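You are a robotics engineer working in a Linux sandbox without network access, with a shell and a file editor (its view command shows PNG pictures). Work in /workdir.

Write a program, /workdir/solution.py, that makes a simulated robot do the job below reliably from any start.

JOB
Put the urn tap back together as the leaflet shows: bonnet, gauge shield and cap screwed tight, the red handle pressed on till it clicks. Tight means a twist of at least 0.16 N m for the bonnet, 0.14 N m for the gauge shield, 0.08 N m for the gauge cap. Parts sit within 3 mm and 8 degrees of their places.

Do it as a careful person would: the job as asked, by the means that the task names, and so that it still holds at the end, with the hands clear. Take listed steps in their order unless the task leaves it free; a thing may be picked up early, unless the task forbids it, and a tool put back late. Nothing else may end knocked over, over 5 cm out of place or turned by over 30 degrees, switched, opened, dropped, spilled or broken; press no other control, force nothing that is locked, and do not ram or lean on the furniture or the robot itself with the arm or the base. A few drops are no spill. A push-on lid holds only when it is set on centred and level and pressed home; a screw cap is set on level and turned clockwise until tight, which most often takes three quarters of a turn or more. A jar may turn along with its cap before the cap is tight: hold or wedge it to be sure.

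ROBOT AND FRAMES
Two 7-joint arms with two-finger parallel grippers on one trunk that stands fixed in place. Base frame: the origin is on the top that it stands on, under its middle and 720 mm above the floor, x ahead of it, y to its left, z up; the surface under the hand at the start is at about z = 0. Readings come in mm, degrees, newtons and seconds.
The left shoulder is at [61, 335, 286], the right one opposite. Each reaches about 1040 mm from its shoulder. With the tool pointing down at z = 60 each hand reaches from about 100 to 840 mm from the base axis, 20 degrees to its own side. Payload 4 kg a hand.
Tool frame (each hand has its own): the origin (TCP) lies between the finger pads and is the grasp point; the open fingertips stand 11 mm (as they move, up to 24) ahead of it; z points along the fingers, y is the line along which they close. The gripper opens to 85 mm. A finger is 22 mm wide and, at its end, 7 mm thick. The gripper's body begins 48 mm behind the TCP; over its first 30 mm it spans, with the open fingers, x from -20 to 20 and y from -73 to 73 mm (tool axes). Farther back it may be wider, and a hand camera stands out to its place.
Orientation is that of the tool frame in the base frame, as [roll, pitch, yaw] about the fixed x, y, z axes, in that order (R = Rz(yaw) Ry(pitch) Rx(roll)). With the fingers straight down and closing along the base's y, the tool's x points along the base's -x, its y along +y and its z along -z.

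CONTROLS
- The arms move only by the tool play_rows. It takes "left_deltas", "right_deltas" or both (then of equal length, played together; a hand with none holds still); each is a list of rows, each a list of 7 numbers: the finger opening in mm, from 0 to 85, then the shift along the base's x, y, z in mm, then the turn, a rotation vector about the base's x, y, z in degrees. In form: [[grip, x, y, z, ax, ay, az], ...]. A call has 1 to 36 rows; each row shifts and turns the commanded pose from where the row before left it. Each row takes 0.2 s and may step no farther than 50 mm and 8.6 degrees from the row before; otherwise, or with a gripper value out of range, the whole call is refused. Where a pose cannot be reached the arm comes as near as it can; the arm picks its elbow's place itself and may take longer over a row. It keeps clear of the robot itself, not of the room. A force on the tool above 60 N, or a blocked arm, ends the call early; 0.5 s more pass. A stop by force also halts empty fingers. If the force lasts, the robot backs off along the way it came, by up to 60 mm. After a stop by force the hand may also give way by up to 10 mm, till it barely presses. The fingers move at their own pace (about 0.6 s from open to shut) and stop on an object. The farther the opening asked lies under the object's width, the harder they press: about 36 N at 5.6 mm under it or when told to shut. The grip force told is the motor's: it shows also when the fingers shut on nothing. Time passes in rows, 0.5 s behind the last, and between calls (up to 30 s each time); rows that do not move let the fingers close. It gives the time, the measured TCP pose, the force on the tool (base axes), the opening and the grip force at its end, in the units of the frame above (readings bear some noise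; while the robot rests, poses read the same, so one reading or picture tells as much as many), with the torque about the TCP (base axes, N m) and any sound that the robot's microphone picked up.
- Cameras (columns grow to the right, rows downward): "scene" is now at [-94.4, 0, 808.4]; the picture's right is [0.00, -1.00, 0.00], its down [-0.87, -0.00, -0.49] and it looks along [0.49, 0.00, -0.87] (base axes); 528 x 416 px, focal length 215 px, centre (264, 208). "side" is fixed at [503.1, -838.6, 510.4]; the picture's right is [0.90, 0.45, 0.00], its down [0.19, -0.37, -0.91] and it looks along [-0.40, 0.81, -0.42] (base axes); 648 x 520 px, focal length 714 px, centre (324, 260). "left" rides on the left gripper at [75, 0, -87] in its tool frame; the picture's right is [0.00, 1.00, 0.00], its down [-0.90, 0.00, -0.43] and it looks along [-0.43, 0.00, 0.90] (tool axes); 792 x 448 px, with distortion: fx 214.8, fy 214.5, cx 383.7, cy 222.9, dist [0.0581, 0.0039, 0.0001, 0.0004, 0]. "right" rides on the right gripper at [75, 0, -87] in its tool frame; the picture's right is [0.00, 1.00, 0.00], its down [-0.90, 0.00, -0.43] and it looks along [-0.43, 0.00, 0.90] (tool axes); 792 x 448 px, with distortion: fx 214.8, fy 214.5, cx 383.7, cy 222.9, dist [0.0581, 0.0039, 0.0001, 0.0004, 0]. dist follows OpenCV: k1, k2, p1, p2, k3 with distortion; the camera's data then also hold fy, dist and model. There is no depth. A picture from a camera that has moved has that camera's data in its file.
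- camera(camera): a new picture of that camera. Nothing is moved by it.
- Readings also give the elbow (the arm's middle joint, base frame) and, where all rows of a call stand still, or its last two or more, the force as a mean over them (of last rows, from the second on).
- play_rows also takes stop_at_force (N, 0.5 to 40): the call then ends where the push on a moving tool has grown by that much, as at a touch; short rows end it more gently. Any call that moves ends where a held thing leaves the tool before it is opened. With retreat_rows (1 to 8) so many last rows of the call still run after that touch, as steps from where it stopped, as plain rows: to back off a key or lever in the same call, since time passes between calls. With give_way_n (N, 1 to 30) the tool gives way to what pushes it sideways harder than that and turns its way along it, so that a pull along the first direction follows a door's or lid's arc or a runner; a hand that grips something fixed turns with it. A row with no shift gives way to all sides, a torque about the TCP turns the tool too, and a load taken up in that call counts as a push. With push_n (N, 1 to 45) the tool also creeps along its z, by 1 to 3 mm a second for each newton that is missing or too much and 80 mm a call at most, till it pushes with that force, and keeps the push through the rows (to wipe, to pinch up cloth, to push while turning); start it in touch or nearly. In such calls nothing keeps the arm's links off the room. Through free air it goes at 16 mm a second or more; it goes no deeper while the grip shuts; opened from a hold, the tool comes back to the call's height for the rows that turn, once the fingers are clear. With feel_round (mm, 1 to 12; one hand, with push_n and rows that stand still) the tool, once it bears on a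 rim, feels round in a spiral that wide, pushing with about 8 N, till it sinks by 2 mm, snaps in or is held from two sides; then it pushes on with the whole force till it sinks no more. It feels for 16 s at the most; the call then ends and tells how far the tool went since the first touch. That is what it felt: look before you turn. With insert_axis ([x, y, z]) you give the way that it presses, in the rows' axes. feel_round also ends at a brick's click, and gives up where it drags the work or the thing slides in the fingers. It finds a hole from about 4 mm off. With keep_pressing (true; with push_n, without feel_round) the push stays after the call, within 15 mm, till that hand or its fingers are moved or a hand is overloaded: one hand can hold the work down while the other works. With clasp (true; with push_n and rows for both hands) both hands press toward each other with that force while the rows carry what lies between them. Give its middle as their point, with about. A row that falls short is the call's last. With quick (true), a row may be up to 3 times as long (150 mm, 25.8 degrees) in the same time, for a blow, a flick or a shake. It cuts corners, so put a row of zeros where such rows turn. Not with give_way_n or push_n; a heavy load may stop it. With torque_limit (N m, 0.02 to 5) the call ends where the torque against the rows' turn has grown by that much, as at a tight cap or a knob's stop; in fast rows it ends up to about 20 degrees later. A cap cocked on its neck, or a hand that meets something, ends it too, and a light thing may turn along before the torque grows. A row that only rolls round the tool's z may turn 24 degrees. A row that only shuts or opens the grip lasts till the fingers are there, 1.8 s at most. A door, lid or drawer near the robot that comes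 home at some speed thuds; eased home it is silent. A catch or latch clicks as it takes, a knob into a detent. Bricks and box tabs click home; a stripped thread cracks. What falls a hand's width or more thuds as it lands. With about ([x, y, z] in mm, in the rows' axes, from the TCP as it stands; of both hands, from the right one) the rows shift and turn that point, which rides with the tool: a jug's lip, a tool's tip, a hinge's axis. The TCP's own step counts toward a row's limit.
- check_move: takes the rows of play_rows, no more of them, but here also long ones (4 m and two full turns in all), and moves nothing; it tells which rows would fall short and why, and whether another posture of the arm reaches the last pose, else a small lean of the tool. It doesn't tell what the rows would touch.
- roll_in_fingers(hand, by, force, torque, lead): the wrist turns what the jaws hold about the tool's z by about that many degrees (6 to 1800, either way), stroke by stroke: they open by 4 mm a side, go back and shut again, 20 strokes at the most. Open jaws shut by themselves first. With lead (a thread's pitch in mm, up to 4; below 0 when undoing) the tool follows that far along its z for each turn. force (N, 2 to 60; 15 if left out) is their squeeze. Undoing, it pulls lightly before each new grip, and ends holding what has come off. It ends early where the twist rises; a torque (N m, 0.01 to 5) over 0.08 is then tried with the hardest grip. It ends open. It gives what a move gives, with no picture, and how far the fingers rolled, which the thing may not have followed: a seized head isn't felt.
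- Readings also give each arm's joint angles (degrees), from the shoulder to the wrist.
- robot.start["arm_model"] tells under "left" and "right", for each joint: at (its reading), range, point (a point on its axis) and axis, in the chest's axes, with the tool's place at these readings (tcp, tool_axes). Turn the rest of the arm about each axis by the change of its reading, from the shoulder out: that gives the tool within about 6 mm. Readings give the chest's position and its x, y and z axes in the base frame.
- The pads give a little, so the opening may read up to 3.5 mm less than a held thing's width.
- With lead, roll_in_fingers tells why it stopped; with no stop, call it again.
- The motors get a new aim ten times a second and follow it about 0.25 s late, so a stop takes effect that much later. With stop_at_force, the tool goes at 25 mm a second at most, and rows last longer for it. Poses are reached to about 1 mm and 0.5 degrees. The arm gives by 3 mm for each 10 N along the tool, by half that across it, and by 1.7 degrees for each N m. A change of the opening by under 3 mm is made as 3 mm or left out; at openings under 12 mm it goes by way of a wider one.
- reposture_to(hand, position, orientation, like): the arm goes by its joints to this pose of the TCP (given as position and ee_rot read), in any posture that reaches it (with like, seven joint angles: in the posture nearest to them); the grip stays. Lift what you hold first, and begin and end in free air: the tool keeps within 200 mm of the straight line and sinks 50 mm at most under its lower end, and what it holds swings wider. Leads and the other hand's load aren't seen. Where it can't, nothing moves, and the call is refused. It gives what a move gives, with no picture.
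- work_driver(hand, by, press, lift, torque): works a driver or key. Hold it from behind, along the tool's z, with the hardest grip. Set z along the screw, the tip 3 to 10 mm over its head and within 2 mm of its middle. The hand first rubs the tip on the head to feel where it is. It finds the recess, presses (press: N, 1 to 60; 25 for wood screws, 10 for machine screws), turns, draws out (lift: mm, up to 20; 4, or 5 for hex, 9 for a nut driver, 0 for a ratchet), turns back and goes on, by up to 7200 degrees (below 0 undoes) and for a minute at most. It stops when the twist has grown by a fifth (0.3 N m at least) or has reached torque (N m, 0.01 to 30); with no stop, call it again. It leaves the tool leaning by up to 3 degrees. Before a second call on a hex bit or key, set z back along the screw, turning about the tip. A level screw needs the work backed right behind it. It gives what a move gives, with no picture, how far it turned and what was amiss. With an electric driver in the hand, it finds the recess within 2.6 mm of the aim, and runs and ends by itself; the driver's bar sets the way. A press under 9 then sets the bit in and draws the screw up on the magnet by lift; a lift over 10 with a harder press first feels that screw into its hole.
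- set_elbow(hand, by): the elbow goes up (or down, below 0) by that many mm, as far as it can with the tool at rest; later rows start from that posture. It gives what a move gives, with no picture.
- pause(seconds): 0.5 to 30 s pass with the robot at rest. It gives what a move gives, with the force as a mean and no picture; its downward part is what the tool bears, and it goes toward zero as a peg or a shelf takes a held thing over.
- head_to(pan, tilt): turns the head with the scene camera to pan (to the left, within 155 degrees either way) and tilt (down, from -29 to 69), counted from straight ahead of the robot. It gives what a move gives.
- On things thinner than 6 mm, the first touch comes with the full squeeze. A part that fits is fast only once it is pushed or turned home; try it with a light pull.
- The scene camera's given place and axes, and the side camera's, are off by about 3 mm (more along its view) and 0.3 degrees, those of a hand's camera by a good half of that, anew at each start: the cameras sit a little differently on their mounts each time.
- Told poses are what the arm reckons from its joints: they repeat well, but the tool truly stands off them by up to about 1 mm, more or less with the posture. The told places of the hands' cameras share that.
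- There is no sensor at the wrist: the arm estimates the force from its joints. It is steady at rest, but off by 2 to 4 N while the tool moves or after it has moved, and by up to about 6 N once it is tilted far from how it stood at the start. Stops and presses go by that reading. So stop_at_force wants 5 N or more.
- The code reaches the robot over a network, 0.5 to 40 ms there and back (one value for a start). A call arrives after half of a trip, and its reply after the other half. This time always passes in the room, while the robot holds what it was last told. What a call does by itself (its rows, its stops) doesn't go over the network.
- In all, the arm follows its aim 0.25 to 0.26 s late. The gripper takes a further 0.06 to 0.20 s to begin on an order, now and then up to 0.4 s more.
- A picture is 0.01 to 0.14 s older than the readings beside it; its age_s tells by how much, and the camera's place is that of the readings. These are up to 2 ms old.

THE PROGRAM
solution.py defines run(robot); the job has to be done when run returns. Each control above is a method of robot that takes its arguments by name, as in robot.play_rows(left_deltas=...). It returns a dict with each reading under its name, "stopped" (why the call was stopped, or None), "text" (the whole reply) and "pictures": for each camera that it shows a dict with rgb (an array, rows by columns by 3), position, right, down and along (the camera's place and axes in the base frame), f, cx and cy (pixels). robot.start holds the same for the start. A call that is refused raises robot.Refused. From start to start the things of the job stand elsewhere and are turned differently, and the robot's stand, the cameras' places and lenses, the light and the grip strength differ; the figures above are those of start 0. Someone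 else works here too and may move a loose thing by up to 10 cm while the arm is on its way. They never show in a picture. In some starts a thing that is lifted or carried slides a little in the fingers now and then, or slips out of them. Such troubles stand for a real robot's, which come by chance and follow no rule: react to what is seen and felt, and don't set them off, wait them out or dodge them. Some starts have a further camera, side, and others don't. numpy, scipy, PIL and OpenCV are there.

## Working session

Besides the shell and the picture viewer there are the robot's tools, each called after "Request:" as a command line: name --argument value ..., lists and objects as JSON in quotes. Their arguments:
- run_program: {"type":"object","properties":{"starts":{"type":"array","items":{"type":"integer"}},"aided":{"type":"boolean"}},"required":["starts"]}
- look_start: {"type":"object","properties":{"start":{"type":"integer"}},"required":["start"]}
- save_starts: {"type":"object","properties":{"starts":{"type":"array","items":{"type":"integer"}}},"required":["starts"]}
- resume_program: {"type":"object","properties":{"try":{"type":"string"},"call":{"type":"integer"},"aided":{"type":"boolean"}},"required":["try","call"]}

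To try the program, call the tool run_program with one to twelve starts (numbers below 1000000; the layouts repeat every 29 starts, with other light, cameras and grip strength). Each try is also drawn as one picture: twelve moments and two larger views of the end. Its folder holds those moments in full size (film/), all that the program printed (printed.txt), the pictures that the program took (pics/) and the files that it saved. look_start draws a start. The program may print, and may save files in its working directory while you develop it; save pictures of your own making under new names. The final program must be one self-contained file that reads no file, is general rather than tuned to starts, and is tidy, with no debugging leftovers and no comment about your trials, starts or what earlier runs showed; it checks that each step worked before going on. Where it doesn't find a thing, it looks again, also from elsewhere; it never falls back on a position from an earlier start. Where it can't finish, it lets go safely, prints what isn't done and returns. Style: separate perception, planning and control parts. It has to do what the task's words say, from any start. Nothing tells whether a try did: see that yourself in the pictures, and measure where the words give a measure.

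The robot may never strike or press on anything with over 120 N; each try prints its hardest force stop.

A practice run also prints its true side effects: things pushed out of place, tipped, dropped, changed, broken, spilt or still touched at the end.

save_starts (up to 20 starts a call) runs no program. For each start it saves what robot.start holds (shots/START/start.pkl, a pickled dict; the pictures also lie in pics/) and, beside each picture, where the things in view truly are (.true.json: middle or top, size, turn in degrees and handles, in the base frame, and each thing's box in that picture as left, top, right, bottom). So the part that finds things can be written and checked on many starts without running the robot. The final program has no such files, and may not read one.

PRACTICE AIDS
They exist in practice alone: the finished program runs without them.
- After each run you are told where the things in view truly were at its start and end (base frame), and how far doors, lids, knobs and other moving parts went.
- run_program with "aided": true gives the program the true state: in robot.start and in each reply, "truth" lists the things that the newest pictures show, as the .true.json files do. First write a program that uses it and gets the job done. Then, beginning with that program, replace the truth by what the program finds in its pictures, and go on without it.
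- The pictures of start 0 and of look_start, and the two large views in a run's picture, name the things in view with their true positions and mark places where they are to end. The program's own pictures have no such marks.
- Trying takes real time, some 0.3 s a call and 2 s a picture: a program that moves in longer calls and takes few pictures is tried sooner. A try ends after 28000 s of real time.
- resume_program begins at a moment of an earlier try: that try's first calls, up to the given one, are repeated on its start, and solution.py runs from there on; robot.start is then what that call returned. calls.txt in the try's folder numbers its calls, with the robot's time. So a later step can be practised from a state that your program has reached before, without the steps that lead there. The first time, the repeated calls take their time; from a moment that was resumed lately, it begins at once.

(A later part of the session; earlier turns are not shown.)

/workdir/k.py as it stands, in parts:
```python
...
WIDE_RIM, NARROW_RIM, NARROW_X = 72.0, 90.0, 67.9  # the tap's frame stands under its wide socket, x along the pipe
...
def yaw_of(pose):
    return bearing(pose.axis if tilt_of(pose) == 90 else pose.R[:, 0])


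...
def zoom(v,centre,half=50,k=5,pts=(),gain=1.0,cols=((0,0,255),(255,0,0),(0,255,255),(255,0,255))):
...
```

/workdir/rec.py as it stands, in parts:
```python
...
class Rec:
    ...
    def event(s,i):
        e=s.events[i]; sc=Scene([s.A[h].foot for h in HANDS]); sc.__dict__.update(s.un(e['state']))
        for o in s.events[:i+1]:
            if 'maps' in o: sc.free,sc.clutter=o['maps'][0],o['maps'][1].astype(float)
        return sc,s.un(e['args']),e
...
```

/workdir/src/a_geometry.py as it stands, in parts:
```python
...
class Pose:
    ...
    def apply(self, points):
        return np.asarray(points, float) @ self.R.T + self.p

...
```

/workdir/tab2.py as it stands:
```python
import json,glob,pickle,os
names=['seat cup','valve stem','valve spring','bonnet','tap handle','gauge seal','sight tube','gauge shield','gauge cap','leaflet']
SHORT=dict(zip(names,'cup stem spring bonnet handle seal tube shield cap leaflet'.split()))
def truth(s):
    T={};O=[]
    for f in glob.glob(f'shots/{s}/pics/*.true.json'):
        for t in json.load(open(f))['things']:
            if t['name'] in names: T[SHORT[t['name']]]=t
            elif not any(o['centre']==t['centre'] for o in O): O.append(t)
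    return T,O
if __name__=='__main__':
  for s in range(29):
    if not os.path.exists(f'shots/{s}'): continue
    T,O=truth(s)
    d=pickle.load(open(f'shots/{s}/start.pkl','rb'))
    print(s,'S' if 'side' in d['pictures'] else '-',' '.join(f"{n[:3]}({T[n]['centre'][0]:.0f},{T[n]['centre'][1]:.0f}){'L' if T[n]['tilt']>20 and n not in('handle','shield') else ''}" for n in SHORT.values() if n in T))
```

```bash
cd /workdir && python3 - <<'E'
import glob,json
from tab2 import truth
for s in range(29):
    try:
        t=truth(s)
    except Exception as e:
        print(s,'--',e); continue
    if s==0: print(t if not isinstance(t,dict) else list(t.items())[:2])
    tt=t['tap body'] if isinstance(t,dict) and 'tap body' in t else None
    print(s,tt)
E
```

```text
({'cup': {'name': 'seat cup', 'centre': [189.0, -318.0, 11.0], 'size': [21.0, 21.0, 22.0], 'yaw': 25.0, 'tilt': 0, 'foot_top_z': [0.0, 22.0]}, 'stem': {'name': 'valve stem', 'centre': [200.0, 214.0, 26.0], 'size': [16.0, 16.0, 52.0], 'yaw': -23.0, 'tilt': 0, 'foot_top_z': [0.0, 53.0]}, 'spring': {'name': 'valve spring', 'centre': [101.0, -91.0, 8.0], 'size': [15.0, 15.0, 16.0], 'yaw': -131.0, 'tilt': 0, 'foot_top_z': [0.0, 16.0]}, 'seal': {'name': 'gauge seal', 'centre': [194.0, -164.0, 4.0], 'size': [14.0, 14.0, 8.0], 'yaw': -141.0, 'tilt': 0, 'foot_top_z': [0.0, 8.0]}, 'tube': {'name': 'sight tube', 'centre': [284.0, 138.0, 54.0], 'size': [14.0, 14.0, 100.0], 'yaw': -91.0, 'tilt': 0, 'foot_top_z': [4.0, 104.0]}, 'bonnet': {'name': 'bonnet', 'centre': [179.0, -99.0, 21.0], 'size': [41.0, 41.0, 41.0], 'yaw': -130.0, 'tilt': 0, 'foot_top_z': [0.0, 41.0]}, 'handle': {'name': 'tap handle', 'centre': [218.0, 79.0, 9.0], 'size': [21.0, 20.0, 50.0], 'yaw': 73.0, 'tilt': 99, 'foot_top_z': [-5.0, 23.0]}, 'shield': {'name':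 'gauge shield', 'centre': [403.0, 322.0, 14.0], 'size': [32.0, 32.0, 96.0], 'yaw': -158.0, 'tilt': 93, 'foot_top_z': [-4.0, 32.0], 'box': [531, 17, 571, 110]}, 'cap': {'name': 'gauge cap', 'centre': [247.0, -179.0, 8.0], 'size': [32.0, 32.0, 15.0], 'yaw': 151.0, 'tilt': 0, 'foot_top_z': [0.0, 15.0]}, 'leaflet': {'name': 'leaflet', 'centre': [489.0, -24.0, 133.0], 'size': [420.0, 193.0, 265.0], 'yaw': -91.0, 'tilt': 0, 'foot_top_z': [0.0, 265.0], 'box': [-134, 23, 522, 260]}}, [{'name': 'wash jet', 'centre': [303.0, -375.0, 17.0], 'size': [18.0, 18.0, 22.0], 'yaw': -91.0, 'tilt': 0, 'foot_top_z': [6.0, 28.0], 'box': [346, 498, 366, 520]}, {'name': 'spacer bush', 'centre': [371.0, -367.0, 8.0], 'size': [24.0, 24.0, 16.0], 'yaw': -91.0, 'tilt': 0, 'foot_top_z': [0.0, 16.0]}, {'name': 'wash jet', 'centre': [258.0, -374.0, 17.0], 'size': [18.0, 18.0, 22.0], 'yaw': -91.0, 'tilt': 0, 'foot_top_z': [6.0, 28.0], 'box': [304, 483, 323, 505]}, {'name': 'wash jet', 'centre': [302.0, -419.0, 17.0], 'size': [18.0, 18.0, 22.0], 'yaw': -91.0, 'tilt': 0, 'foot_top_z': [6.0, 28.0]}, {'name': 'wash jet', 'centre': [257.0, -418.0, 17.0], 'size': [18.0, 18.0, 22.0], 'yaw': -91.0, 'tilt': 0, 'foot_top_z': [6.0, 28.0], 'box': [281, 513, 300, 520]}, {'name': 'wash jet', 'centre': [213.0, -373.0, 17.0], 'size': [18.0, 18.0, 22.0], 'yaw': -91.0, 'tilt': 0, 'foot_top_z': [6.0, 28.0], 'box': [264, 468, 282, 489]}])
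0 None
1 None
2 None
3 None
4 None
5 None
6 None
7 None
8 None
9 None
10 None
11 None
12 None
13 None
14 None
15 None
16 None
17 None
18 None
19 None
20 None
21 None
22 None
23 None
24 None
25 None
26 None
27 None
28 None
```

```bash
cd /workdir && cat tab2.py mc.py; sed -n '200,250p' runs/034_start24/trace.txt | cut -c1-200 | tail -5; grep -n "=== bonnet" runs/034_start24/trace.txt
```

```text
import json,glob,pickle,os
names=['seat cup','valve stem','valve spring','bonnet','tap handle','gauge seal','sight tube','gauge shield','gauge cap','leaflet']
SHORT=dict(zip(names,'cup stem spring bonnet handle seal tube shield cap leaflet'.split()))
def truth(s):
    T={};O=[]
    for f in glob.glob(f'shots/{s}/pics/*.true.json'):
        for t in json.load(open(f))['things']:
            if t['name'] in names: T[SHORT[t['name']]]=t
            elif not any(o['centre']==t['centre'] for o in O): O.append(t)
    return T,O
if __name__=='__main__':
  for s in range(29):
    if not os.path.exists(f'shots/{s}'): continue
    T,O=truth(s)
    d=pickle.load(open(f'shots/{s}/start.pkl','rb'))
    print(s,'S' if 'side' in d['pictures'] else '-',' '.join(f"{n[:3]}({T[n]['centre'][0]:.0f},{T[n]['centre'][1]:.0f}){'L' if T[n]['tilt']>20 and n not in('handle','shield') else ''}" for n in SHORT.values() if n in T))
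from k import *
from tab2 import truth
import t22
A=t22.A; taps=pickle.load(open('v/taps.pkl','rb')); base=t22.scene(7)
def scene(s):
    T,O=truth(s); sc=Scene([A[h].foot for h in HANDS])
    sc.tap=t22.scene(24).tap if s==24 else Pose(*taps[s])
    L=np.array(T['leaflet']['centre']); 
    if L[1]<-500: L=sc.tap.p+[223,-48,0]
    x,y=GROUND[::2,::2,0],GROUND[::2,::2,1]
    h=np.where((abs(x-L[0])<110)&(abs(y-L[1])<215),np.clip(10+1.4*(x-L[0]+110),45,280),0)
    off=sc.tap.p[:2]-[230,-11]
    h=np.maximum(h,45*((x-off[0]>190)&(x-off[0]<400)&(y-off[1]<-375))); h=np.maximum(h,45*((x<330)&(y-off[1]>430)&(x>30)&(s!=24)))
    sc.clutter=(ndimage.distance_transform_edt(np.arange(0,345,ROOM_CELL)>=h[...,None])-1)*ROOM_CELL
    sc.free=(np.kron(h,np.ones((2,2)))==0)[:GROUND.shape[0],:GROUND.shape[1]]&(GROUND[...,0]>-40)&(GROUND[...,1]<400)
    for n,k in PARTS.items():
        c=np.array(T[n]['centre'],float)
        if n=='tube':
            R=turn(Z,T[n]['yaw']); sc.block=Pose(c*LEVEL-R@[25,0,0],R); sc.loose[n]=sc.block@TUBE_IN_BLOCK
        else: sc.loose[n]=k.resting(90*(T[n]['tilt']>45),c,T[n]['yaw']-90)
    return sc
def desc(p):
    g=p.poses[3] if len(p.poses)>3 else p.poses[1]; pol=A[p.hand].polar(g)
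    return '%s c%.1f w%.0f d%.0f tw%.0f l%.0f r%.0f'%(p.hand[0],p.cost,pol[0],pol[1],pol[5],angle_between(g.axis,-Z),57*g.R[2,1])
def dry(sc,verbose=False,only=None):
    P=Planner(sc,A); outs=[]
    for step in STEPS:
        n=step.part; k=PARTS[n]; bad=False
        if not only or n in only:
          I={h:P.insertions(step,h) for h in HANDS}; ins=[h for h in HANDS if I[h]]
          out=n+' %s ins:'%sc.loose[n].apply(k.middle)[:2].round()+''.join(h[0] for h in ins); bad=not ins
          for it in range(4):
            D=list(islice(P.fetches(n,ins),1))
            if not D: out+=' | NONE'; bad=True; break
            p=D[0]; out+=(' | direct ' if p.direct else ' | take ')+desc(p); bad|=p.cost>(4.5 if p.direct else 12)
            if p.direct: break
            load=Load(n,p.poses[3].inverse()@p.part); del sc.loose[n]
            q=next(P.set_downs(p.hand,p.poses[5],load,p.opening-14,ins),None)
            if not q: out+=' NO SETDOWN'; bad=True; break
            out+=' down %s t%d'%(q.part.p[:2].round(),tilt_of(q.part)); sc.loose[n]=q.part
          if bad or verbose: outs.append(out)
        sc.loose.pop(n,None); sc.fitted[n]=sc.tap@at(step.x,0,step.home)
    return outs
if __name__=='__main__':
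    for s in map(int,sys.argv[1:]):
        t=time.time()
        for o in dry(scene(s)): print(s,o,flush=True)
215  293.1 r play (1, array([0., 0., 4.]))  -> [-11.7 209.6  34.7] F [-1.5 -1.  -1.4] w 39.5 32.2 q [82, 53, -28, 84, 29, 51, 1]   
216  294.4 r play (4, array([ 0.,  0., 45.]))  -> [-12.2 209.7  79.8] F [ 0.6 -0.7 -1.3] w 39.5 32.5 q [81, 49, -29, 82, 27, 56, 2]   
218  297.7 r play (12, array([  0.,   0., 175.]))  -> [-12.1 209.4 254.7] F [-0.6 -0.4 -1.4] w 39.5 32.3 q [80, 39, -35, 67, 21, 80, 8]   
219  299.4 r play (6, array([151.5, -81.4,   0. ]))  -> [139.1 127.8 254.9] F [-0.6 -0.2 -1.7] w 39.5 32.6 q [64, 26, -25, 85, 11, 71, -16]   
220  301.3 r play (7, array([  0. ,   0. , -78.5]))  -> [139.2 128.4 175.6] F [-0.9  0.2 -0.8] w 39.5 33.0 q [64, 31, -24, 93, 14, 59, -18]   
232:203  276.9 >> assemble =================== bonnet
```

View /workdir/runs/034_start24/film.png

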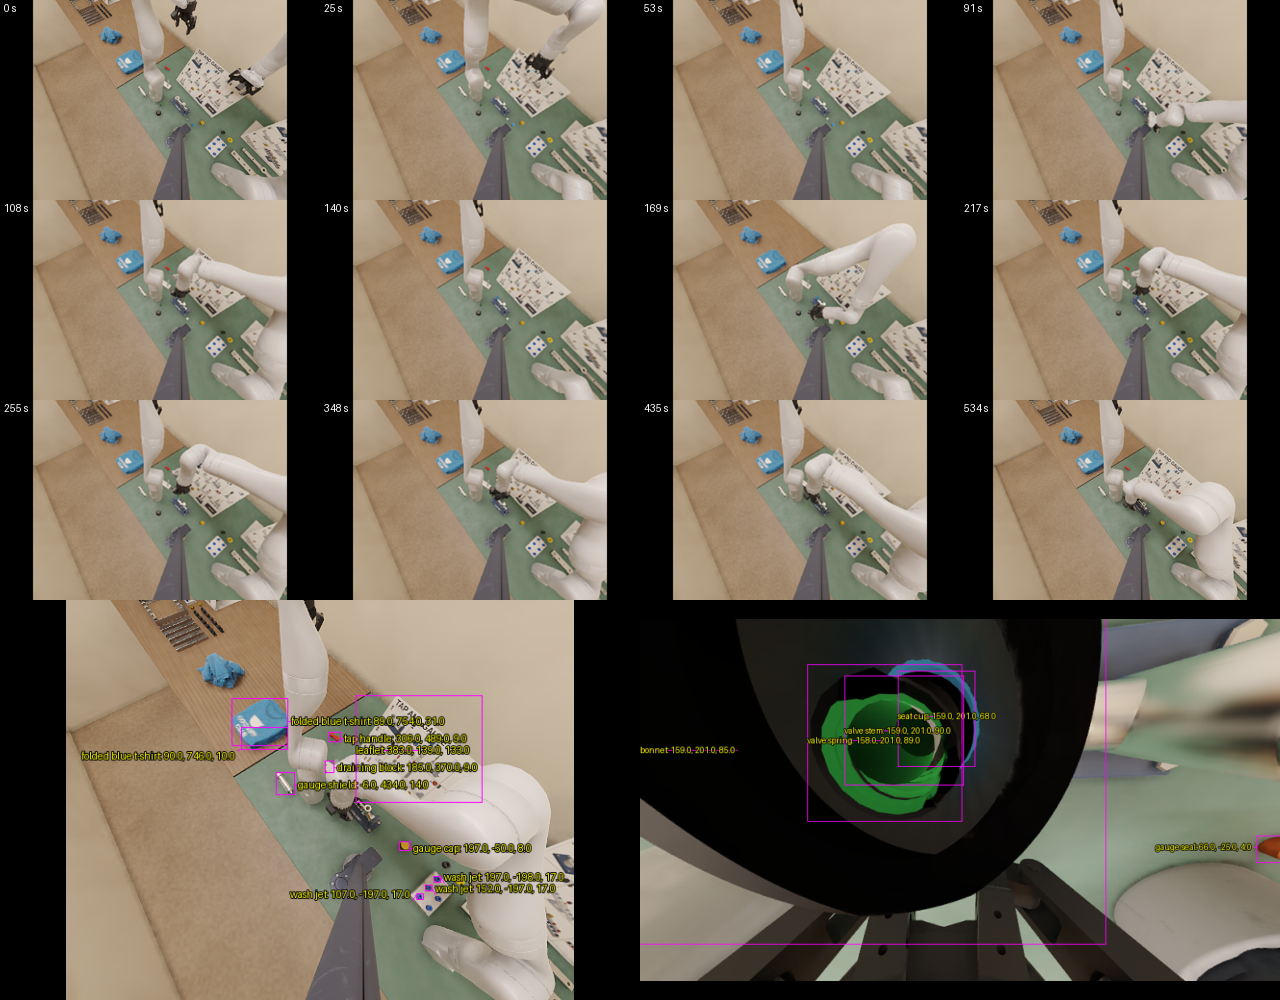

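```bash
cd /workdir && sed -n '/=== tube/,$p' runs/034_start6/trace.txt | cut -c1-200 | sed -n 18,75p; python3 - <<'E'
from rec import *
R=Rec(34,6)
last=None
for p in R.pics:
    for t in p['truth'] or []:
        if t['name']=='gauge seal' and (t['centre'],t['tilt'])!=last: print(p['n'],t); last=(t['centre'],t['tilt'])
from tab2 import truth
print([ (s,truth(s)[0].get('seal',{}).get('size')) for s in range(29) if s!=15])
E
```

```text
693 1068.7 r play (4, array([ 0.2, -0.1, 45. ]))  -> [260.7 170.7 169.8] F [ 2.8 -1.5  0.4] w 14.1 18.7 q [47, 44, -39, 78, 28, 68, -13]   
695 1071.3 r play (9, array([  0.,   0., 125.]))  -> [259.9 171.  295. ] F [3.1 1.8 0. ] w 14.1 19.3 q [49, 38, -40, 63, 24, 87, -8]   
696 1073.8 r play (10, array([ -69.6, -243.6,    0. ]))  -> [190.7 -72.7 294.3] F [2.4 2.  1.7] w 14.1 19.7 q [20, 0, -42, 109, 0, 71, -3]   
697 1075.7 r play (7, array([  0. ,   0. , -76.5]))  -> [191.1 -72.5 218.3] F [0.6 2.  1. ] w 14.1 19.1 q [23, 7, -43, 119, 6, 56, -10]   
697 1075.7 >> lower 
698 1075.7 PIC 115 right
698 1075.7 E90 SIGHT_LOAD 0.3s tube slid False 0.60 0.61 held [ -0.7  -0.  100.4] ax [  0.3  -0.  -57.3] | [191.1 -72.8 167.9] tilt 0 yaw -125 TRUE [192.0, -74.0, 167.0] tilt 1 (n698)
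699 1078.0 r play (7, array([38.2, 64.6,  0. ]))  -> [228.8  -8.  217.7] F [2.  2.5 0.7] w 14.1 18.3 q [30, 18, -41, 108, 14, 59, -18]   
700 1078.0 PIC 116 right
700 1078.0 E91 SIGHT_LOAD 0.3s tube slid False 0.79 0.47 held [ -0.7  -0.  100.4] ax [  0.3  -0.  -57.3] | [228.8  -8.4 167.3] tilt 0 yaw -125 TRUE [230.0, -9.0, 167.0] tilt 1 (n700)
700 1078.0 E92 SIGHT_TARGET 0.2s meets [228.6  -7.9  90.2] rests [228.6  -7.9  74.5] tap [229.2  59.9  -0. ]
701 1079.3 r play (1, array([-0.3,  0.7,  0. ]))  -> [228.6  -7.1 217.9] F [1.5 2.3 0.7] w 14.1 19.6 q [30, 18, -41, 108, 14, 59, -18]   
702 1080.5 r play (3, array([ -0.1,  -0.2, -15.8]))  -> [229.1  -7.5 202.2] F [2.7 1.8 3.5] w 14.1 19.1 q [31, 19, -40, 109, 15, 56, -19]   
703 1081.2 r play (1, array([-0.3,  0.1, -1.6])) {'stop_at_force': 6.0} -> [228.3  -7.3 200.6] F [2.6 1.  2.8] w 14.1 18.7 q [31, 20, -40, 110, 15, 56, -19]   
704 1081.9 r play (1, array([ 0. ,  0. , -1.5])) {'stop_at_force': 6.0} -> [228.3  -7.1 199.1] F [2.8 0.9 2.6] w 14.1 19.2 q [31, 20, -40, 110, 16, 56, -19]   
705 1082.6 r play (1, array([ 0. ,  0. , -1.5])) {'stop_at_force': 6.0} -> [228.2  -7.1 198. ] F [1.  0.7 1.5] w 14.1 18.9 q [31, 20, -40, 110, 16, 56, -19]   
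706 1083.3 r play (1, array([ 0.2, -0.1, -1.9])) {'stop_at_force': 6.0} -> [228.4  -6.9 197.6] F [ 1.3 -0.1  4.8] w 14.1 19.2 q [31, 20, -40, 110, 16, 56, -20]   
707 1084.1 r play (1, array([ 0. , -0.3, -3. ])) {'stop_at_force': 6.0} -> [228.3  -6.8 196.2] F [1.  1.2 6.6] w 14.1 18.8 q [31, 20, -40, 110, 16, 55, -19]   
708 1085.2 r play (2, array([ 0.1, -0.6, -3.1])) {'stop_at_force': 6.0} -> [228.3  -7.1 195.7] F [1.3 1.2 1.8] w 14.1 18.7 q [31, 20, -40, 110, 16, 55, -19] stopped in row 2 (right hand): the force on
709 1086.6 r play (4, array([ 0. ,  0. , 22.6]))  -> [227.9  -7.5 218.6] F [0.7 1.1 1.3] w 14.1 19.5 q [30, 18, -41, 108, 14, 59, -17]   
711 1088.1 r play (4, array([-38. , -65.1,   0. ]))  -> [190.5 -72.6 218.1] F [0.  0.7 0.2] w 14.1 18.6 q [23, 7, -43, 119, 6, 56, -10]   
711 1088.1 >> lower 
712 1088.1 PIC 117 right
712 1088.1 E93 SIGHT_LOAD 0.3s tube slid False 0.64 0.65 held [ -0.7  -0.  100.4] ax [  0.3  -0.  -57.3] | [190.2 -72.9 167.7] tilt 0 yaw -125 TRUE [191.0, -73.0, 167.0] tilt 0 (n712)
713 1090.4 r play (7, array([38.3, 64.5,  0.2]))  -> [229.1  -8.2 218.4] F [3.2 1.  1.1] w 14.1 19.2 q [30, 18, -41, 108, 13, 59, -17]   
714 1090.4 PIC 118 right
714 1090.4 E94 SIGHT_LOAD 0.3s tube slid False 0.65 0.47 held [ -0.7  -0.  100.4] ax [  0.3  -0.  -57.3] | [228.8  -8.5 168. ] tilt 0 yaw -125 TRUE [230.0, -9.0, 168.0] tilt 0 (n714)
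714 1090.4 E95 SIGHT_TARGET 0.3s meets [228.6  -7.8  90.4] rests [228.6  -7.8  74.7] tap [229.3  60.1   0.3]
715 1091.7 r play (1, array([0. , 0.9, 0. ]))  -> [229.1  -7.2 218.3] F [2.9 0.4 1.9] w 14.1 19.5 q [30, 18, -41, 108, 14, 59, -17]   
716 1092.9 r play (3, array([  0. ,   0.1, -16. ]))  -> [228.6  -7.3 202.5] F [1.9 0.  1.5] w 14.1 19.2 q [31, 19, -40, 109, 15, 56, -18]   
717 1093.6 r play (1, array([ 0.3,  0.1, -1.7])) {'stop_at_force': 6.0} -> [228.9  -7.2 200.9] F [1.2 0.1 1.5] w 14.1 18.2 q [31, 20, -40, 109, 15, 56, -18]   
718 1094.3 r play (1, array([ 0. ,  0. , -1.6])) {'stop_at_force': 6.0} -> [229.   -6.9 199.4] F [1.3 0.2 2.4] w 14.1 19.0 q [31, 20, -40, 110, 15, 56, -18]   
719 1095.0 r play (1, array([ 0. , -0.2, -1.6])) {'stop_at_force': 6.0} -> [229.   -6.9 198.2] F [1.2 0.1 2. ] w 14.1 19.3 q [31, 20, -40, 110, 15, 56, -19]   
720 1095.8 r play (1, array([ 0. , -0.2, -1.9])) {'stop_at_force': 6.0} -> [229.1  -7.5 195.7] F [0.5 1.8 1.9] w 14.1 19.4 q [31, 20, -40, 110, 15, 55, -19]   
721 1096.5 r play (1, array([ 0. ,  0. , -0.9])) {'stop_at_force': 6.0} -> [229.1  -7.4 195.7] F [0.5 1.5 4.4] w 14.1 19.0 q [32, 20, -40, 110, 15, 55, -19]   
722 1097.2 r play (1, array([ 0. ,  0. , -2.4])) {'stop_at_force': 6.0} -> [229.2  -7.1 195.6] F [0.3 0.4 8.9] w 14.1 19.1 q [32, 20, -40, 110, 15, 55, -19]   
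723 1098.3 r play (7, array([  0. ,   0. , -20.5])) {'stop_at_force': 6.0} -> [229.3  -5.9 195.4] F [ 0.  -0.3  2.6] w 14.1 18.9 q [32, 20, -40, 110, 15, 55, -19] stopped in row 3 (right hand): the fo
724 1098.3 PIC 119 right
724 1098.3 E96 SIGHT_LOAD 0.3s tube slid False 0.67 0.49 held [ -0.7  -0.  100.4] ax [  0.3  -0.  -57.3] | [229.   -6.2 145. ] tilt 0 yaw -125 TRUE [230.0, -7.0, 145.0] tilt 2 (n724)
725 1100.0 r play (4, array([ 0. ,  0. , 23.1]))  -> [228.9  -7.1 218.8] F [3.3 1.5 1. ] w 14.1 18.6 q [30, 18, -40, 108, 13, 59, -17]   
727 1101.5 r play (4, array([-38.9, -66.2,   0. ]))  -> [190.4 -73.7 218.1] F [0.9 0.6 2.5] w 14.1 19.3 q [24, 6, -42, 120, 5, 55, -10]   
727 1101.5 >> lower 
728 1101.5 PIC 120 right
728 1101.5 E97 SIGHT_LOAD 0.3s tube slid False 0.70 0.70 held [ -0.7  -0.  100.4] ax [  0.3  -0.  -57.3] | [190.3 -73.9 167.7] tilt 0 yaw -125 TRUE [191.0, -75.0, 168.0] tilt 1 (n728)
729 1103.8 r play (7, array([38.3, 64.5,  0.3]))  -> [228.9  -8.6 218. ] F [2.  1.8 1.5] w 14.1 19.4 q [30, 18, -40, 108, 13, 59, -17]   
730 1103.8 PIC 121 right
730 1103.8 E98 SIGHT_LOAD 0.3s tube slid False 0.67 0.43 held [ -0.7  -0.  100.4] ax [  0.3  -0.  -57.3] | [228.8  -8.8 167.6] tilt 0 yaw -125 TRUE [229.0, -10.0, 168.0] tilt 1 (n730)
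730 1103.8 E99 SIGHT_TARGET 0.3s meets [228.6  -7.8  90.1] rests [228.6  -7.8  74.4] tap [229.3  60.1   0.2]
731 1105.2 r play (1, array([0.2, 1.8, 0. ]))  -> [228.   -7.1 218.2] F [3.3 2.4 1.1] w 14.1 19.1 q [31, 18, -40, 108, 13, 59, -17]   
732 1106.3 r play (3, array([  1.1,   0.3, -16.1]))  -> [229.1  -7.  202.3] F [2.5 2.7 2.2] w 14.1 18.7 q [32, 19, -40, 110, 15, 56, -18]   
733 1107.0 r play (1, array([ 0. ,  0. , -1.7])) {'stop_at_force': 6.0} -> [229.4  -6.5 200.8] F [2.7 3.  2.1] w 14.1 19.1 q [32, 19, -39, 110, 15, 56, -18]   
734 1107.7 r play (1, array([-0.2, -0.2, -1.7])) {'stop_at_force': 6.0} -> [229.3  -6.5 198.7] F [3.  2.3 1.4] w 14.1 18.6 q [32, 20, -39, 110, 15, 56, -18]   
735 1108.5 r play (1, array([-0.1, -0.2, -1.1])) {'stop_at_force': 6.0} -> [229.3  -7.6 197.6] F [2.9 2.7 0.7] w 14.1 18.8 q [32, 20, -39, 110, 15, 55, -18]   
736 1109.2 r play (1, array([-0.1,  0.5, -1.5])) {'stop_at_force': 6.0} -> [229.3  -6.5 196.5] F [2.8 2.4 1.1] w 14.1 18.9 q [32, 20, -39, 110, 15, 55, -19]   
737 1109.9 r play (1, array([-0.1, -0.2, -1.9])) {'stop_at_force': 6.0} -> [229.1  -6.8 194.3] F [3.  0.8 0.4] w 14.1 18.9 q [32, 20, -39, 110, 15, 55, -19]   
738 1110.6 r play (1, array([ 0. ,  0. , -1.2])) {'stop_at_force': 6.0} -> [229.2  -6.9 193.6] F [3.8 0.6 0.7] w 14.1 18.8 q [32, 20, -39, 110, 15, 55, -19]   
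739 1111.6 r play (7, array([  0. ,   0. , -18.7])) {'stop_at_force': 6.0} -> [229.3  -6.5 193.5] F [3.9 1.2 2. ] w 14.1 19.1 q [32, 20, -39, 110, 15, 55, -19] stopped in row 2 (right hand): the force
740 1111.6 PIC 122 right
10 {'name': 'gauge seal', 'centre': [302.0, -302.0, 4.0], 'size': [14.0, 14.0, 8.0], 'yaw': -96.0, 'tilt': 0, 'foot_top_z': [0.0, 8.0]}
623 {'name': 'gauge seal', 'centre': [302.0, -267.0, 36.0], 'size': [14.0, 14.0, 8.0], 'yaw': -95.0, 'tilt': 1, 'foot_top_z': [32.0, 41.0]}
628 {'name': 'gauge seal', 'centre': [291.0, -140.0, 39.0], 'size': [14.0, 14.0, 8.0], 'yaw': -5.0, 'tilt': 1, 'foot_top_z': [35.0, 43.0]}
638 {'name': 'gauge seal', 'centre': [291.0, -140.0, 4.0], 'size': [14.0, 14.0, 8.0], 'yaw': -5.0, 'tilt': 0, 'foot_top_z': [0.0, 8.0]}
650 {'name': 'gauge seal', 'centre': [175.0, 46.0, 151.0], 'size': [14.0, 14.0, 8.0], 'yaw': -22.0, 'tilt': 1, 'foot_top_z': [147.0, 155.0]}
652 {'name': 'gauge seal', 'centre': [228.0, -9.0, 121.0], 'size': [14.0, 14.0, 8.0], 'yaw': -22.0, 'tilt': 1, 'foot_top_z': [117.0, 125.0]}
669 {'name': 'gauge seal', 'centre': [229.0, -9.0, 92.0], 'size': [14.0, 14.0, 8.0], 'yaw': -22.0, 'tilt': 8, 'foot_top_z': [87.0, 97.0]}
712 {'name': 'gauge seal', 'centre': [229.0, -8.0, 91.0], 'size': [14.0, 14.0, 8.0], 'yaw': -23.0, 'tilt': 0, 'foot_top_z': [87.0, 95.0]}
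724 {'name': 'gauge seal', 'centre': [229.0, -8.0, 90.0], 'size': [14.0, 14.0, 8.0], 'yaw': -24.0, 'tilt': 2, 'foot_top_z': [85.0, 94.0]}
740 {'name': 'gauge seal', 'centre': [229.0, -8.0, 89.0], 'size': [14.0, 14.0, 8.0], 'yaw': -24.0, 'tilt': 2, 'foot_top_z': [85.0, 94.0]}
801 {'name': 'gauge seal', 'centre': [229.0, -8.0, 89.0], 'size': [14.0, 14.0, 8.0], 'yaw': -24.0, 'tilt': 1, 'foot_top_z': [85.0, 94.0]}
820 {'name': 'gauge seal', 'centre': [229.0, -8.0, 89.0], 'size': [14.0, 14.0, 8.0], 'yaw': -24.0, 'tilt': 0, 'foot_top_z': [85.0, 93.0]}
1065 {'name': 'gauge seal', 'centre': [229.0, -8.0, 89.0], 'size': [14.0, 14.0, 8.0], 'yaw': -24.0, 'tilt': 1, 'foot_top_z': [85.0, 93.0]}
1104 {'name': 'gauge seal', 'centre': [229.0, -8.0, 89.0], 'size': [14.0, 14.0, 8.0], 'yaw': -24.0, 'tilt': 0, 'foot_top_z': [85.0, 93.0]}
1136 {'name': 'gauge seal', 'centre': [229.0, -8.0, 89.0], 'size': [14.0, 14.0, 8.0], 'yaw': -24.0, 'tilt': 1, 'foot_top_z': [84.0, 93.0]}
1154 {'name': 'gauge seal', 'centre': [229.0, -8.0, 89.0], 'size': [14.0, 14.0, 8.0], 'yaw': -24.0, 'tilt': 2, 'foot_top_z': [84.0, 93.0]}
1193 {'name': 'gauge seal', 'centre': [229.0, -8.0, 88.0], 'size': [14.0, 14.0, 8.0], 'yaw': -24.0, 'tilt': 1, 'foot_top_z': [84.0, 93.0]}
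1364 {'name': 'gauge seal', 'centre': [229.0, -8.0, 88.0], 'size': [14.0, 14.0, 8.0], 'yaw': -24.0, 'tilt': 0, 'foot_top_z': [84.0, 92.0]}
1396 {'name': 'gauge seal', 'centre': [229.0, -8.0, 88.0], 'size': [14.0, 14.0, 8.0], 'yaw': -24.0, 'tilt': 1, 'foot_top_z': [84.0, 92.0]}
1475 {'name': 'gauge seal', 'centre': [229.0, -9.0, 87.0], 'size': [14.0, 14.0, 8.0], 'yaw': -24.0, 'tilt': 2, 'foot_top_z': [83.0, 92.0]}
1539 {'name': 'gauge seal', 'centre': [229.0, -9.0, 87.0], 'size': [14.0, 14.0, 8.0], 'yaw': -24.0, 'tilt': 1, 'foot_top_z': [83.0, 91.0]}
[(0, [14.0, 14.0, 8.0]), (1, [14.0, 14.0, 8.0]), (2, [14.0, 14.0, 8.0]), (3, [14.0, 14.0, 8.0]), (4, [14.0, 14.0, 8.0]), (5, [14.0, 14.0, 8.0]), (6, [14.0, 14.0, 8.0]), (7, [14.0, 14.0, 8.0]), (8, [14.0, 14.0, 8.0]), (9, [14.0, 14.0, 8.0]), (10, [14.0, 14.0, 8.0]), (11, [14.0, 14.0, 8.0]), (12, [14.0, 14.0, 8.0]), (13, [14.0, 14.0, 8.0]), (14, [14.0, 14.0, 8.0]), (16, [14.0, 14.0, 8.0]), (17, [14.0, 14.0, 8.0]), (18, [14.0, 14.0, 8.0]), (19, [14.0, 14.0, 8.0]), (20, [14.0, 14.0, 8.0]), (21, [14.0, 14.0, 8.0]), (22, [14.0, 14.0, 8.0]), (23, [14.0, 14.0, 8.0]), (24, [14.0, 14.0, 8.0]), (25, [14.0, 14.0, 8.0]), (26, [14.0, 14.0, 8.0]), (27, [14.0, 14.0, 8.0]), (28, [14.0, 14.0, 8.0])]
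```

```bash
cd /workdir && for d in runs/03[2-4]_start*; do echo == $d; sed -n '/=== seal/,/=== tube/p' $d/trace.txt | grep -B3 -A3 "SIGHT_LOAD" | tail -7 | grep -v PIC | cut -c1-200 | tail -5;  sed -n '/=== seal/,/=== tube/p' $d/trace.txt | grep "SIGHT_FITTED\|SIGHT_TARGET" | cut -c1-200; done 2>&1 | head -70
```

```text
== runs/032_start0
== runs/032_start1
== runs/032_start7
== runs/033_start0
364  626.2 l play (3, array([ 0. ,  0. , -6.5])) {'stop_at_force': 6.0} -> [264.9 -44.5 115.7] F [-0.5  0.7  2. ] w 11.9 18.2 q [37, 35, -36, 106, 28, 48, -42]   
365  626.2 E49 SIGHT_LOAD 0.1s seal slid 0.0 held [-0.5  0.  28.6] ax [  0.3  -0.  -57.3] | [264.7 -44.3  91.1] tilt 0 yaw -0 TRUE [265.0, -44.0, 90.0] tilt 0 (n365)
366  627.2 l play (1, array([0., 0., 0.]))  -> [264.8 -44.6 115.7] F [-0.5  0.7  2. ] w 22.0 0.1 q [37, 35, -36, 106, 28, 48, -42]   
366  627.2 >> inspect 
367  628.4 l play (3, array([ 0. ,  0. , 24.3]))  -> [264.7 -44.7 140.1] F [ 0.2  0.2 -1.8] w 22.0 0.0 q [35, 33, -38, 104, 26, 51, -40]   
348  612.7 E48 SIGHT_TARGET 0.2s meets [264.5 -44.5  90.8] rests [264.5 -44.5  87.1] tap [265.2  23.1   0.7]
373  632.3 E50 SIGHT_FITTED 0.1s seal False | [264.7 -44.7  87.7] tilt 0 yaw -91 TRUE [265.0, -44.0, 70.0] tilt 0 (n373)
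== runs/033_start2
== runs/033_start3
494  739.6 r play (3, array([ 0.,  0., -6.])) {'stop_at_force': 6.0} -> [230.1 -79.3 114.9] F [-1.4 -1.1 -0.5] w 12.4 15.9 q [35, 20, -26, 128, 15, 35, -13]   
495  739.6 E67 SIGHT_LOAD 0.1s seal slid 0.0 held [-0.1 -0.  28. ] ax [  0.1   0.  -57.3] | [230.1 -79.4  90.9] tilt 0 yaw -15 TRUE [230.0, -79.0, 92.0] tilt 0 (n495)
496  740.6 r play (1, array([0., 0., 0.]))  -> [230.1 -79.2 115. ] F [-1.5 -1.1 -0.4] w 22.8 0.1 q [35, 20, -26, 128, 15, 35, -13]   
496  740.6 >> inspect 
497  741.8 r play (3, array([ 0. ,  0. , 24.2]))  -> [229.8 -79.3 139. ] F [-1.4 -0.8 -1.5] w 22.8 0.1 q [33, 17, -28, 126, 12, 40, -10]   
478  726.3 E66 SIGHT_TARGET 0.2s meets [229.5 -79.3  90.3] rests [229.5 -79.3  86.6] tap [230.1 -11.3   0.2]
501  743.3 E68 SIGHT_FITTED 0.1s seal False | [229.2 -79.   85.9] tilt 1 yaw -90 TRUE [229.0, -79.0, 70.0] tilt 0 (n501)
== runs/033_start7
407  594.0 l play (3, array([ 0. ,  0. , -6.1])) {'stop_at_force': 6.0} -> [228.2 -79.  114.7] F [0.7 1.  1.1] w 12.4 18.2 q [48, 35, -30, 103, 23, 48, -43]   
408  594.0 E53 SIGHT_LOAD 0.1s seal slid 0.0 held [ 0.3 -0.  29.1] ax [ -4.3  -0.  -57.1] | [228.3 -79.   89.6] tilt 5 yaw 29 TRUE [229.0, -79.0, 91.0] tilt 2 (n408)
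409  595.0 l play (1, array([0., 0., 0.]))  -> [228.2 -79.  114.8] F [0.7 1.1 1.2] w 22.8 0.0 q [48, 35, -30, 103, 23, 48, -43]   
409  595.0 >> inspect 
410  596.1 l play (3, array([ 0. ,  0. , 23.8]))  -> [228.  -79.  139.3] F [-0.1  0.8  1.2] w 22.8 0.1 q [47, 33, -31, 101, 21, 52, -41]   
384  575.9 E52 SIGHT_TARGET 0.2s meets [228.8 -78.8  89.5] rests [228.8 -78.8  85.8] tap [229.6 -10.9  -0.5]
416  599.7 E54 SIGHT_FITTED 0.1s seal False | [228.8 -78.   85.5] tilt 2 yaw -91 TRUE [230.0, -79.0, 70.0] tilt 0 (n416)
== runs/034_start0
383  655.4 l play (3, array([ 0. ,  0. , -6.3])) {'stop_at_force': 6.0} -> [264.8 -44.9 114.6] F [-0.4 -0.1  2.1] w 11.9 21.3 q [37, 36, -36, 105, 27, 49, -41]   
384  655.4 E53 SIGHT_LOAD 0.1s seal slid False 0.52 0.55 held [-0.  -0.  27.6] ax [ -0.1  -0.  -57.3] | [264.8 -44.8  91. ] tilt 0 yaw -0 TRUE [265.0, -44.0, 91.0] tilt 0 (n384)
385  656.5 l play (1, array([0., 0., 0.]))  -> [264.7 -44.8 114.6] F [-0.5  0.   2.1] w 22.0 0.1 q [37, 36, -36, 105, 27, 49, -41]   
386  657.4 l play (2, array([ 0. ,  0. , 14.9]))  -> [264.3 -44.6 129.8] F [-1.   0.  -1.3] w 22.0 0.1 q [36, 34, -37, 104, 26, 51, -40]   
386  657.4 >> inspect 
374  647.5 E52 SIGHT_TARGET 0.2s meets [264.4 -44.5  90.4] rests [264.4 -44.5  86.7] tap [265.2  23.2   0.4]
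392  662.3 E54 SIGHT_FITTED 0.0s seal True | [264.4 -44.6  70.4] tilt 0 yaw -91 TRUE [265.0, -44.0, 70.0] tilt 0 (n392)
== runs/034_start1
433  658.1 l play (3, array([ 0. ,  0. , -6.2])) {'stop_at_force': 6.0} -> [229.5  -8.8 115. ] F [-1.  -1.1  0.8] w 12.5 18.1 q [30, 34, -47, 114, 34, 47, -50]   
434  658.1 E59 SIGHT_LOAD 0.1s seal slid False 0.62 0.56 held [-0.3  0.  28.3] ax [ -0.1   0.  -57.3] | [229.2  -8.5  90.7] tilt 0 yaw -1 TRUE [229.0, -9.0, 90.0] tilt 1 (n434)
435  659.5 l play (1, array([0., 0., 0.]))  -> [229.5  -8.7 114.9] F [-1.  -1.   0.9] w 22.8 0.1 q [30, 34, -47, 114, 34, 47, -50]   
436  660.5 l play (2, array([ 0. ,  0. , 14.5]))  -> [229.3  -8.3 129.2] F [-1.7  0.2 -0.6] w 22.8 0.0 q [28, 33, -49, 113, 33, 49, -50]   
436  660.5 >> inspect 
424  650.5 E58 SIGHT_TARGET 0.2s meets [229.3  -8.4  90.1] rests [229.3  -8.4  86.4] tap [230.   59.3   0.1]
443  666.3 E60 SIGHT_FITTED 0.0s seal True | [229.3  -8.5  70.2] tilt 0 yaw -91 TRUE [229.0, -9.0, 70.0] tilt 0 (n443)
== runs/034_start2
389  654.2 l play (2, array([ 0. ,  0. , -5.6])) {'stop_at_force': 6.0} -> [229.5 -79.3 115.9] F [0.  1.6 0.3] w 12.4 18.5 q [48, 35, -29, 102, 22, 48, -42]   
390  654.2 E53 SIGHT_LOAD 0.1s seal slid False 0.78 0.77 held [-0. -0. 29.] ax [ -0.1   0.  -57.3] | [229.5 -79.2  90.9] tilt 0 yaw 29 TRUE [230.0, -80.0, 91.0] tilt 1 (n390)
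391  655.2 l play (1, array([0., 0., 0.]))  -> [229.4 -79.3 115.7] F [0.  1.6 0.4] w 22.4 0.0 q [48, 35, -29, 102, 22, 48, -42]   
392  656.2 l play (2, array([ 0.,  0., 14.]))  -> [228.7 -79.2 129.8] F [-0.4  1.8 -1.1] w 22.4 0.1 q [47, 34, -30, 102, 21, 50, -41]   
392  656.2 >> inspect 
366  636.3 E52 SIGHT_TARGET 0.2s meets [229.  -78.9  90. ] rests [229.  -78.9  86.3] tap [229.7 -11.3   0.1]
399  662.0 E54 SIGHT_FITTED 0.0s seal True | [228.9 -79.1  70.2] tilt 0 yaw -91 TRUE [229.0, -79.0, 73.0] tilt 17 (n399)
== runs/034_start24
== runs/034_start25
380  593.7 r play (2, array([ 0. ,  0. , -5.7])) {'stop_at_force': 6.0} -> [229.3 -80.1 115.2] F [-0.1  0.3  2.7] w 12.0 17.1 q [28, 22, -36, 128, 22, 36, -20]   
381  593.7 E48 SIGHT_LOAD 0.1s seal slid False 0.78 0.75 held [ 0.3  0.  27.8] ax [  0.2   0.  -57.3] | [229.6 -79.7  91.4] tilt 0 yaw 44 TRUE [230.0, -79.0, 91.0] tilt 0 (n381)
382  594.7 r play (1, array([0., 0., 0.]))  -> [229.4 -80.1 115.2] F [-0.1  0.3  2.8] w 22.3 0.2 q [28, 22, -36, 128, 22, 36, -20]   
383  595.7 r play (2, array([ 0. ,  0. , 14.2]))  -> [229.3 -81.1 129.3] F [ 0.5 -0.2 -1.3] w 22.3 0.0 q [26, 20, -37, 127, 20, 38, -17]   
383  595.7 >> inspect 
364  580.7 E47 SIGHT_TARGET 0.3s meets [229.3 -79.8  90.3] rests [229.3 -79.8  86.6] tap [230.1 -12.    0.2]
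390  601.4 E49 SIGHT_FITTED 0.0s seal True | [229.4 -79.8  70.3] tilt 0 yaw -91 TRUE [230.0, -79.0, 70.0] tilt 0 (n390)
== runs/034_start6
668 1027.5 l play (3, array([ 0. ,  0. , -6.4])) {'stop_at_force': 6.0} -> [229.1  -8.4 114.8] F [ 0.7 -2.4 -3.4] w 12.9 14.8 q [38, 30, -36, 115, 26, 43, -44] stopped in row 3 (left hand): the force 
669 1027.5 E86 SIGHT_LOAD 0.1s seal slid False 0.54 0.57 held [ 0.4  0.  27.2] ax [  0.2   0.  -57.3] | [229.6  -8.8  91.6] tilt 0 yaw 74 TRUE [229.0, -9.0, 92.0] tilt 8 (n669)
670 1028.9 l play (1, array([0., 0., 0.]))  -> [229.1  -8.5 114.8] F [-0.3 -1.2  0.7] w 22.8 0.1 q [38, 30, -36, 115, 26, 43, -44]   
671 1029.9 l play (2, array([ 0. ,  0. , 14.4]))  -> [228.7  -7.7 131.3] F [ 0.4 -1.  -0.2] w 22.8 0.2 q [36, 28, -37, 114, 24, 46, -42]   
671 1029.9 >> inspect 
652 1014.3 E85 SIGHT_TARGET 0.2s meets [228.9  -8.2  89.8] rests [228.9  -8.2  86.1] tap [229.6  59.4  -0.2]
677 1035.0 E87 SIGHT_FITTED 0.0s seal True | [228.9  -8.4  69.9] tilt 0 yaw -91 TRUE [229.0, -9.0, 92.0] tilt 8 (n677)
```

```bash
cd /workdir && cat > t60.py <<'E'
from rec import *
ims=[]
for run,s in ((34,6),(34,0),(34,1),(34,2),(34,25)):
    R=Rec(run,s)
    for i,e in enumerate(R.events):
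        if e['what']=='sight_fitted' and e['args'][0]==('step','seal'):
            sc,a,e=R.event(i); c=sc.tap.apply([NARROW_X,0,85])
            print(s,yaw_of(sc.tap),e['truth']['gauge seal'])
            ims.append(np.vstack([zoom(v,c,28,4.5,gain=1.3) for v in a[1]]))
            break
cv2.imwrite('v/a.png',np.hstack(ims))
E
python3 t60.py
```

```text
6 -90.59601477441336 {'name': 'gauge seal', 'centre': [229.0, -9.0, 92.0], 'size': [14.0, 14.0, 8.0], 'yaw': -22.0, 'tilt': 8, 'foot_top_z': [87.0, 97.0], 'n': 677}
0 -90.62810250222249 {'name': 'gauge seal', 'centre': [265.0, -44.0, 70.0], 'size': [14.0, 14.0, 8.0], 'yaw': -156.0, 'tilt': 0, 'foot_top_z': [66.0, 74.0], 'n': 392}
1 -90.59789445697196 {'name': 'gauge seal', 'centre': [229.0, -9.0, 70.0], 'size': [14.0, 14.0, 8.0], 'yaw': 0.0, 'tilt': 0, 'foot_top_z': [66.0, 74.0], 'n': 443}
2 -90.6341377358418 {'name': 'gauge seal', 'centre': [229.0, -79.0, 73.0], 'size': [14.0, 14.0, 8.0], 'yaw': 118.0, 'tilt': 17, 'foot_top_z': [67.0, 80.0], 'n': 399}
25 -90.55084147999943 {'name': 'gauge seal', 'centre': [230.0, -79.0, 70.0], 'size': [14.0, 14.0, 8.0], 'yaw': -112.0, 'tilt': 0, 'foot_top_z': [66.0, 74.0], 'n': 390}
```

View /workdir/v/a.png

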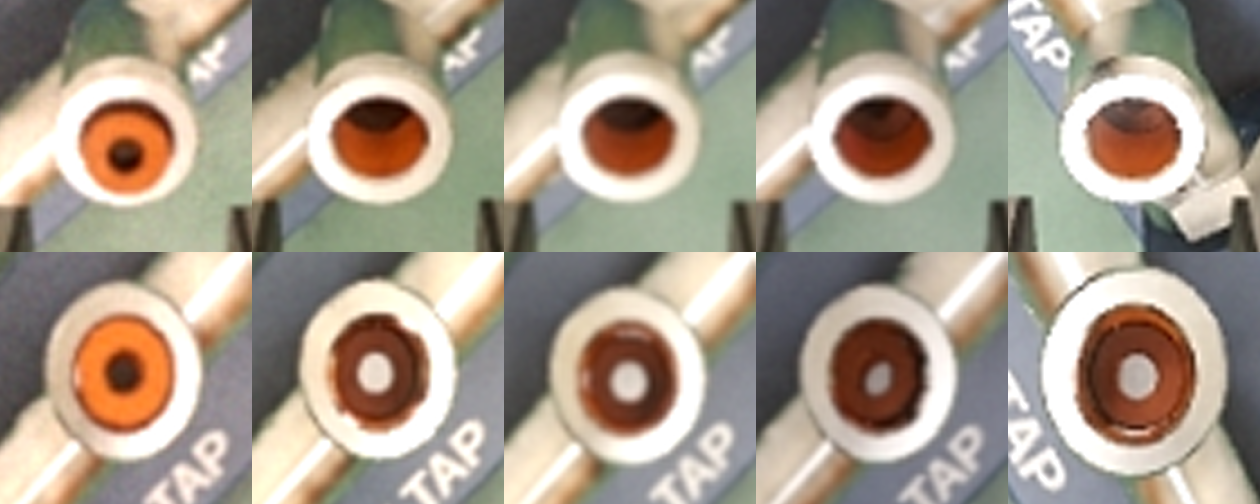

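```bash
cd /workdir && python3 - <<'E'
from rec import *
R=Rec(34,2)
last=None
for p in R.pics:
    for t in p['truth'] or []:
        if t['name'] in('gauge seal','sight tube') and p['n']>390: print(p['n'],t['name'],t['centre'],t['tilt'])
E
cp solution.py sol_dev_034.py
cat > solution.py <<'E'
import numpy as np
def run(robot):
    def show(tag,r):
        T={t['name']:(t['centre'],t['tilt']) for t in r.get('truth') or [] if t['name'] in('gauge seal','sight tube')}
        print(tag,r['right_position'],r['right_wrist_force'],r['right_width'],r['stopped'],r.get('heard'),T)
    def pic():
        r=robot.camera(camera='right')
        print('   ',{t['name']:(t['centre'],t['tilt']) for t in r.get('truth') or [] if t['name'] in('gauge seal','sight tube')})
    show('start',robot.start) if 'stopped' in robot.start else None
    row=lambda z,x=0,y=0:[10,x,y,z,0,0,0]
    r=robot.play_rows(right_deltas=[row(-3,-0.4,0.2),row(-3),row(0),row(0)]); show('down',r)
    for i in range(16):
        r=robot.play_rows(right_deltas=[row(-1),row(-1),row(0),row(0),row(0)]); show('push',r)
        if i%3==2: pic()
        if r['right_wrist_force'][2]>38 or r['stopped']: break
    pic()
    r=robot.play_rows(right_deltas=[row(3)]*4+[row(0)]*3); show('ease',r); pic()
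    r=robot.play_rows(right_deltas=[row(10)]*8+[row(0)]*2); show('up',r); pic()
    r=robot.play_rows(right_deltas=[row(30)]*30); print(r['text']); print({k:v for k,v in r.items() if k not in('text','pictures','truth')})
E
```

```text
397 gauge seal [229.0, -79.0, 73.0] 17
397 sight tube [199.0, 159.0, 54.0] 0
399 gauge seal [229.0, -79.0, 73.0] 17
399 sight tube [199.0, 159.0, 54.0] 0
408 gauge seal [229.0, -79.0, 73.0] 17
408 sight tube [199.0, 159.0, 54.0] 0
410 gauge seal [229.0, -79.0, 73.0] 17
410 sight tube [199.0, 159.0, 54.0] 0
420 gauge seal [229.0, -79.0, 73.0] 17
420 sight tube [190.0, -144.0, 167.0] 0
422 gauge seal [229.0, -79.0, 73.0] 17
422 sight tube [228.0, -79.0, 168.0] 0
439 gauge seal [230.0, -79.0, 70.0] 0
439 sight tube [229.0, -80.0, 129.0] 0
443 gauge seal [230.0, -79.0, 70.0] 0
443 sight tube [191.0, -145.0, 169.0] 1
445 gauge seal [230.0, -79.0, 70.0] 0
445 sight tube [229.0, -80.0, 168.0] 1
476 gauge seal [230.0, -79.0, 70.0] 0
476 sight tube [229.0, -80.0, 124.0] 1
482 gauge seal [230.0, -79.0, 70.0] 0
482 sight tube [230.0, -80.0, 124.0] 0
484 gauge seal [230.0, -79.0, 70.0] 0
484 sight tube [230.0, -80.0, 124.0] 0
490 gauge seal [230.0, -79.0, 70.0] 0
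490 sight tube [230.0, -80.0, 124.0] 0
492 gauge seal [230.0, -79.0, 70.0] 0
492 sight tube [230.0, -80.0, 124.0] 0
498 gauge seal [230.0, -79.0, 70.0] 0
498 sight tube [230.0, -80.0, 124.0] 0
503 gauge seal [230.0, -79.0, 70.0] 0
503 sight tube [230.0, -80.0, 124.0] 0
518 gauge seal [230.0, -79.0, 70.0] 0
518 sight tube [230.0, -80.0, 124.0] 0
520 gauge seal [230.0, -79.0, 70.0] 0
520 sight tube [230.0, -80.0, 124.0] 0
530 gauge seal [230.0, -79.0, 70.0] 0
530 sight tube [230.0, -80.0, 124.0] 0
532 gauge seal [230.0, -79.0, 70.0] 0
532 sight tube [230.0, -80.0, 124.0] 0
565 gauge seal [230.0, -79.0, 70.0] 0
565 sight tube [229.0, -80.0, 124.0] 0
574 gauge seal [230.0, -79.0, 70.0] 0
574 sight tube [229.0, -80.0, 124.0] 0
576 gauge seal [230.0, -79.0, 70.0] 0
576 sight tube [229.0, -80.0, 124.0] 0
581 gauge seal [230.0, -79.0, 70.0] 0
581 sight tube [229.0, -80.0, 124.0] 0
583 gauge seal [230.0, -79.0, 70.0] 0
583 sight tube [229.0, -80.0, 124.0] 0
593 gauge seal [230.0, -79.0, 70.0] 0
593 sight tube [229.0, -80.0, 124.0] 0
595 gauge seal [230.0, -79.0, 70.0] 0
595 sight tube [229.0, -80.0, 124.0] 0
626 gauge seal [230.0, -79.0, 70.0] 0
626 sight tube [229.0, -80.0, 124.0] 0
636 gauge seal [230.0, -79.0, 70.0] 0
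636 sight tube [229.0, -80.0, 124.0] 0
638 gauge seal [230.0, -79.0, 70.0] 0
638 sight tube [229.0, -80.0, 124.0] 0
```

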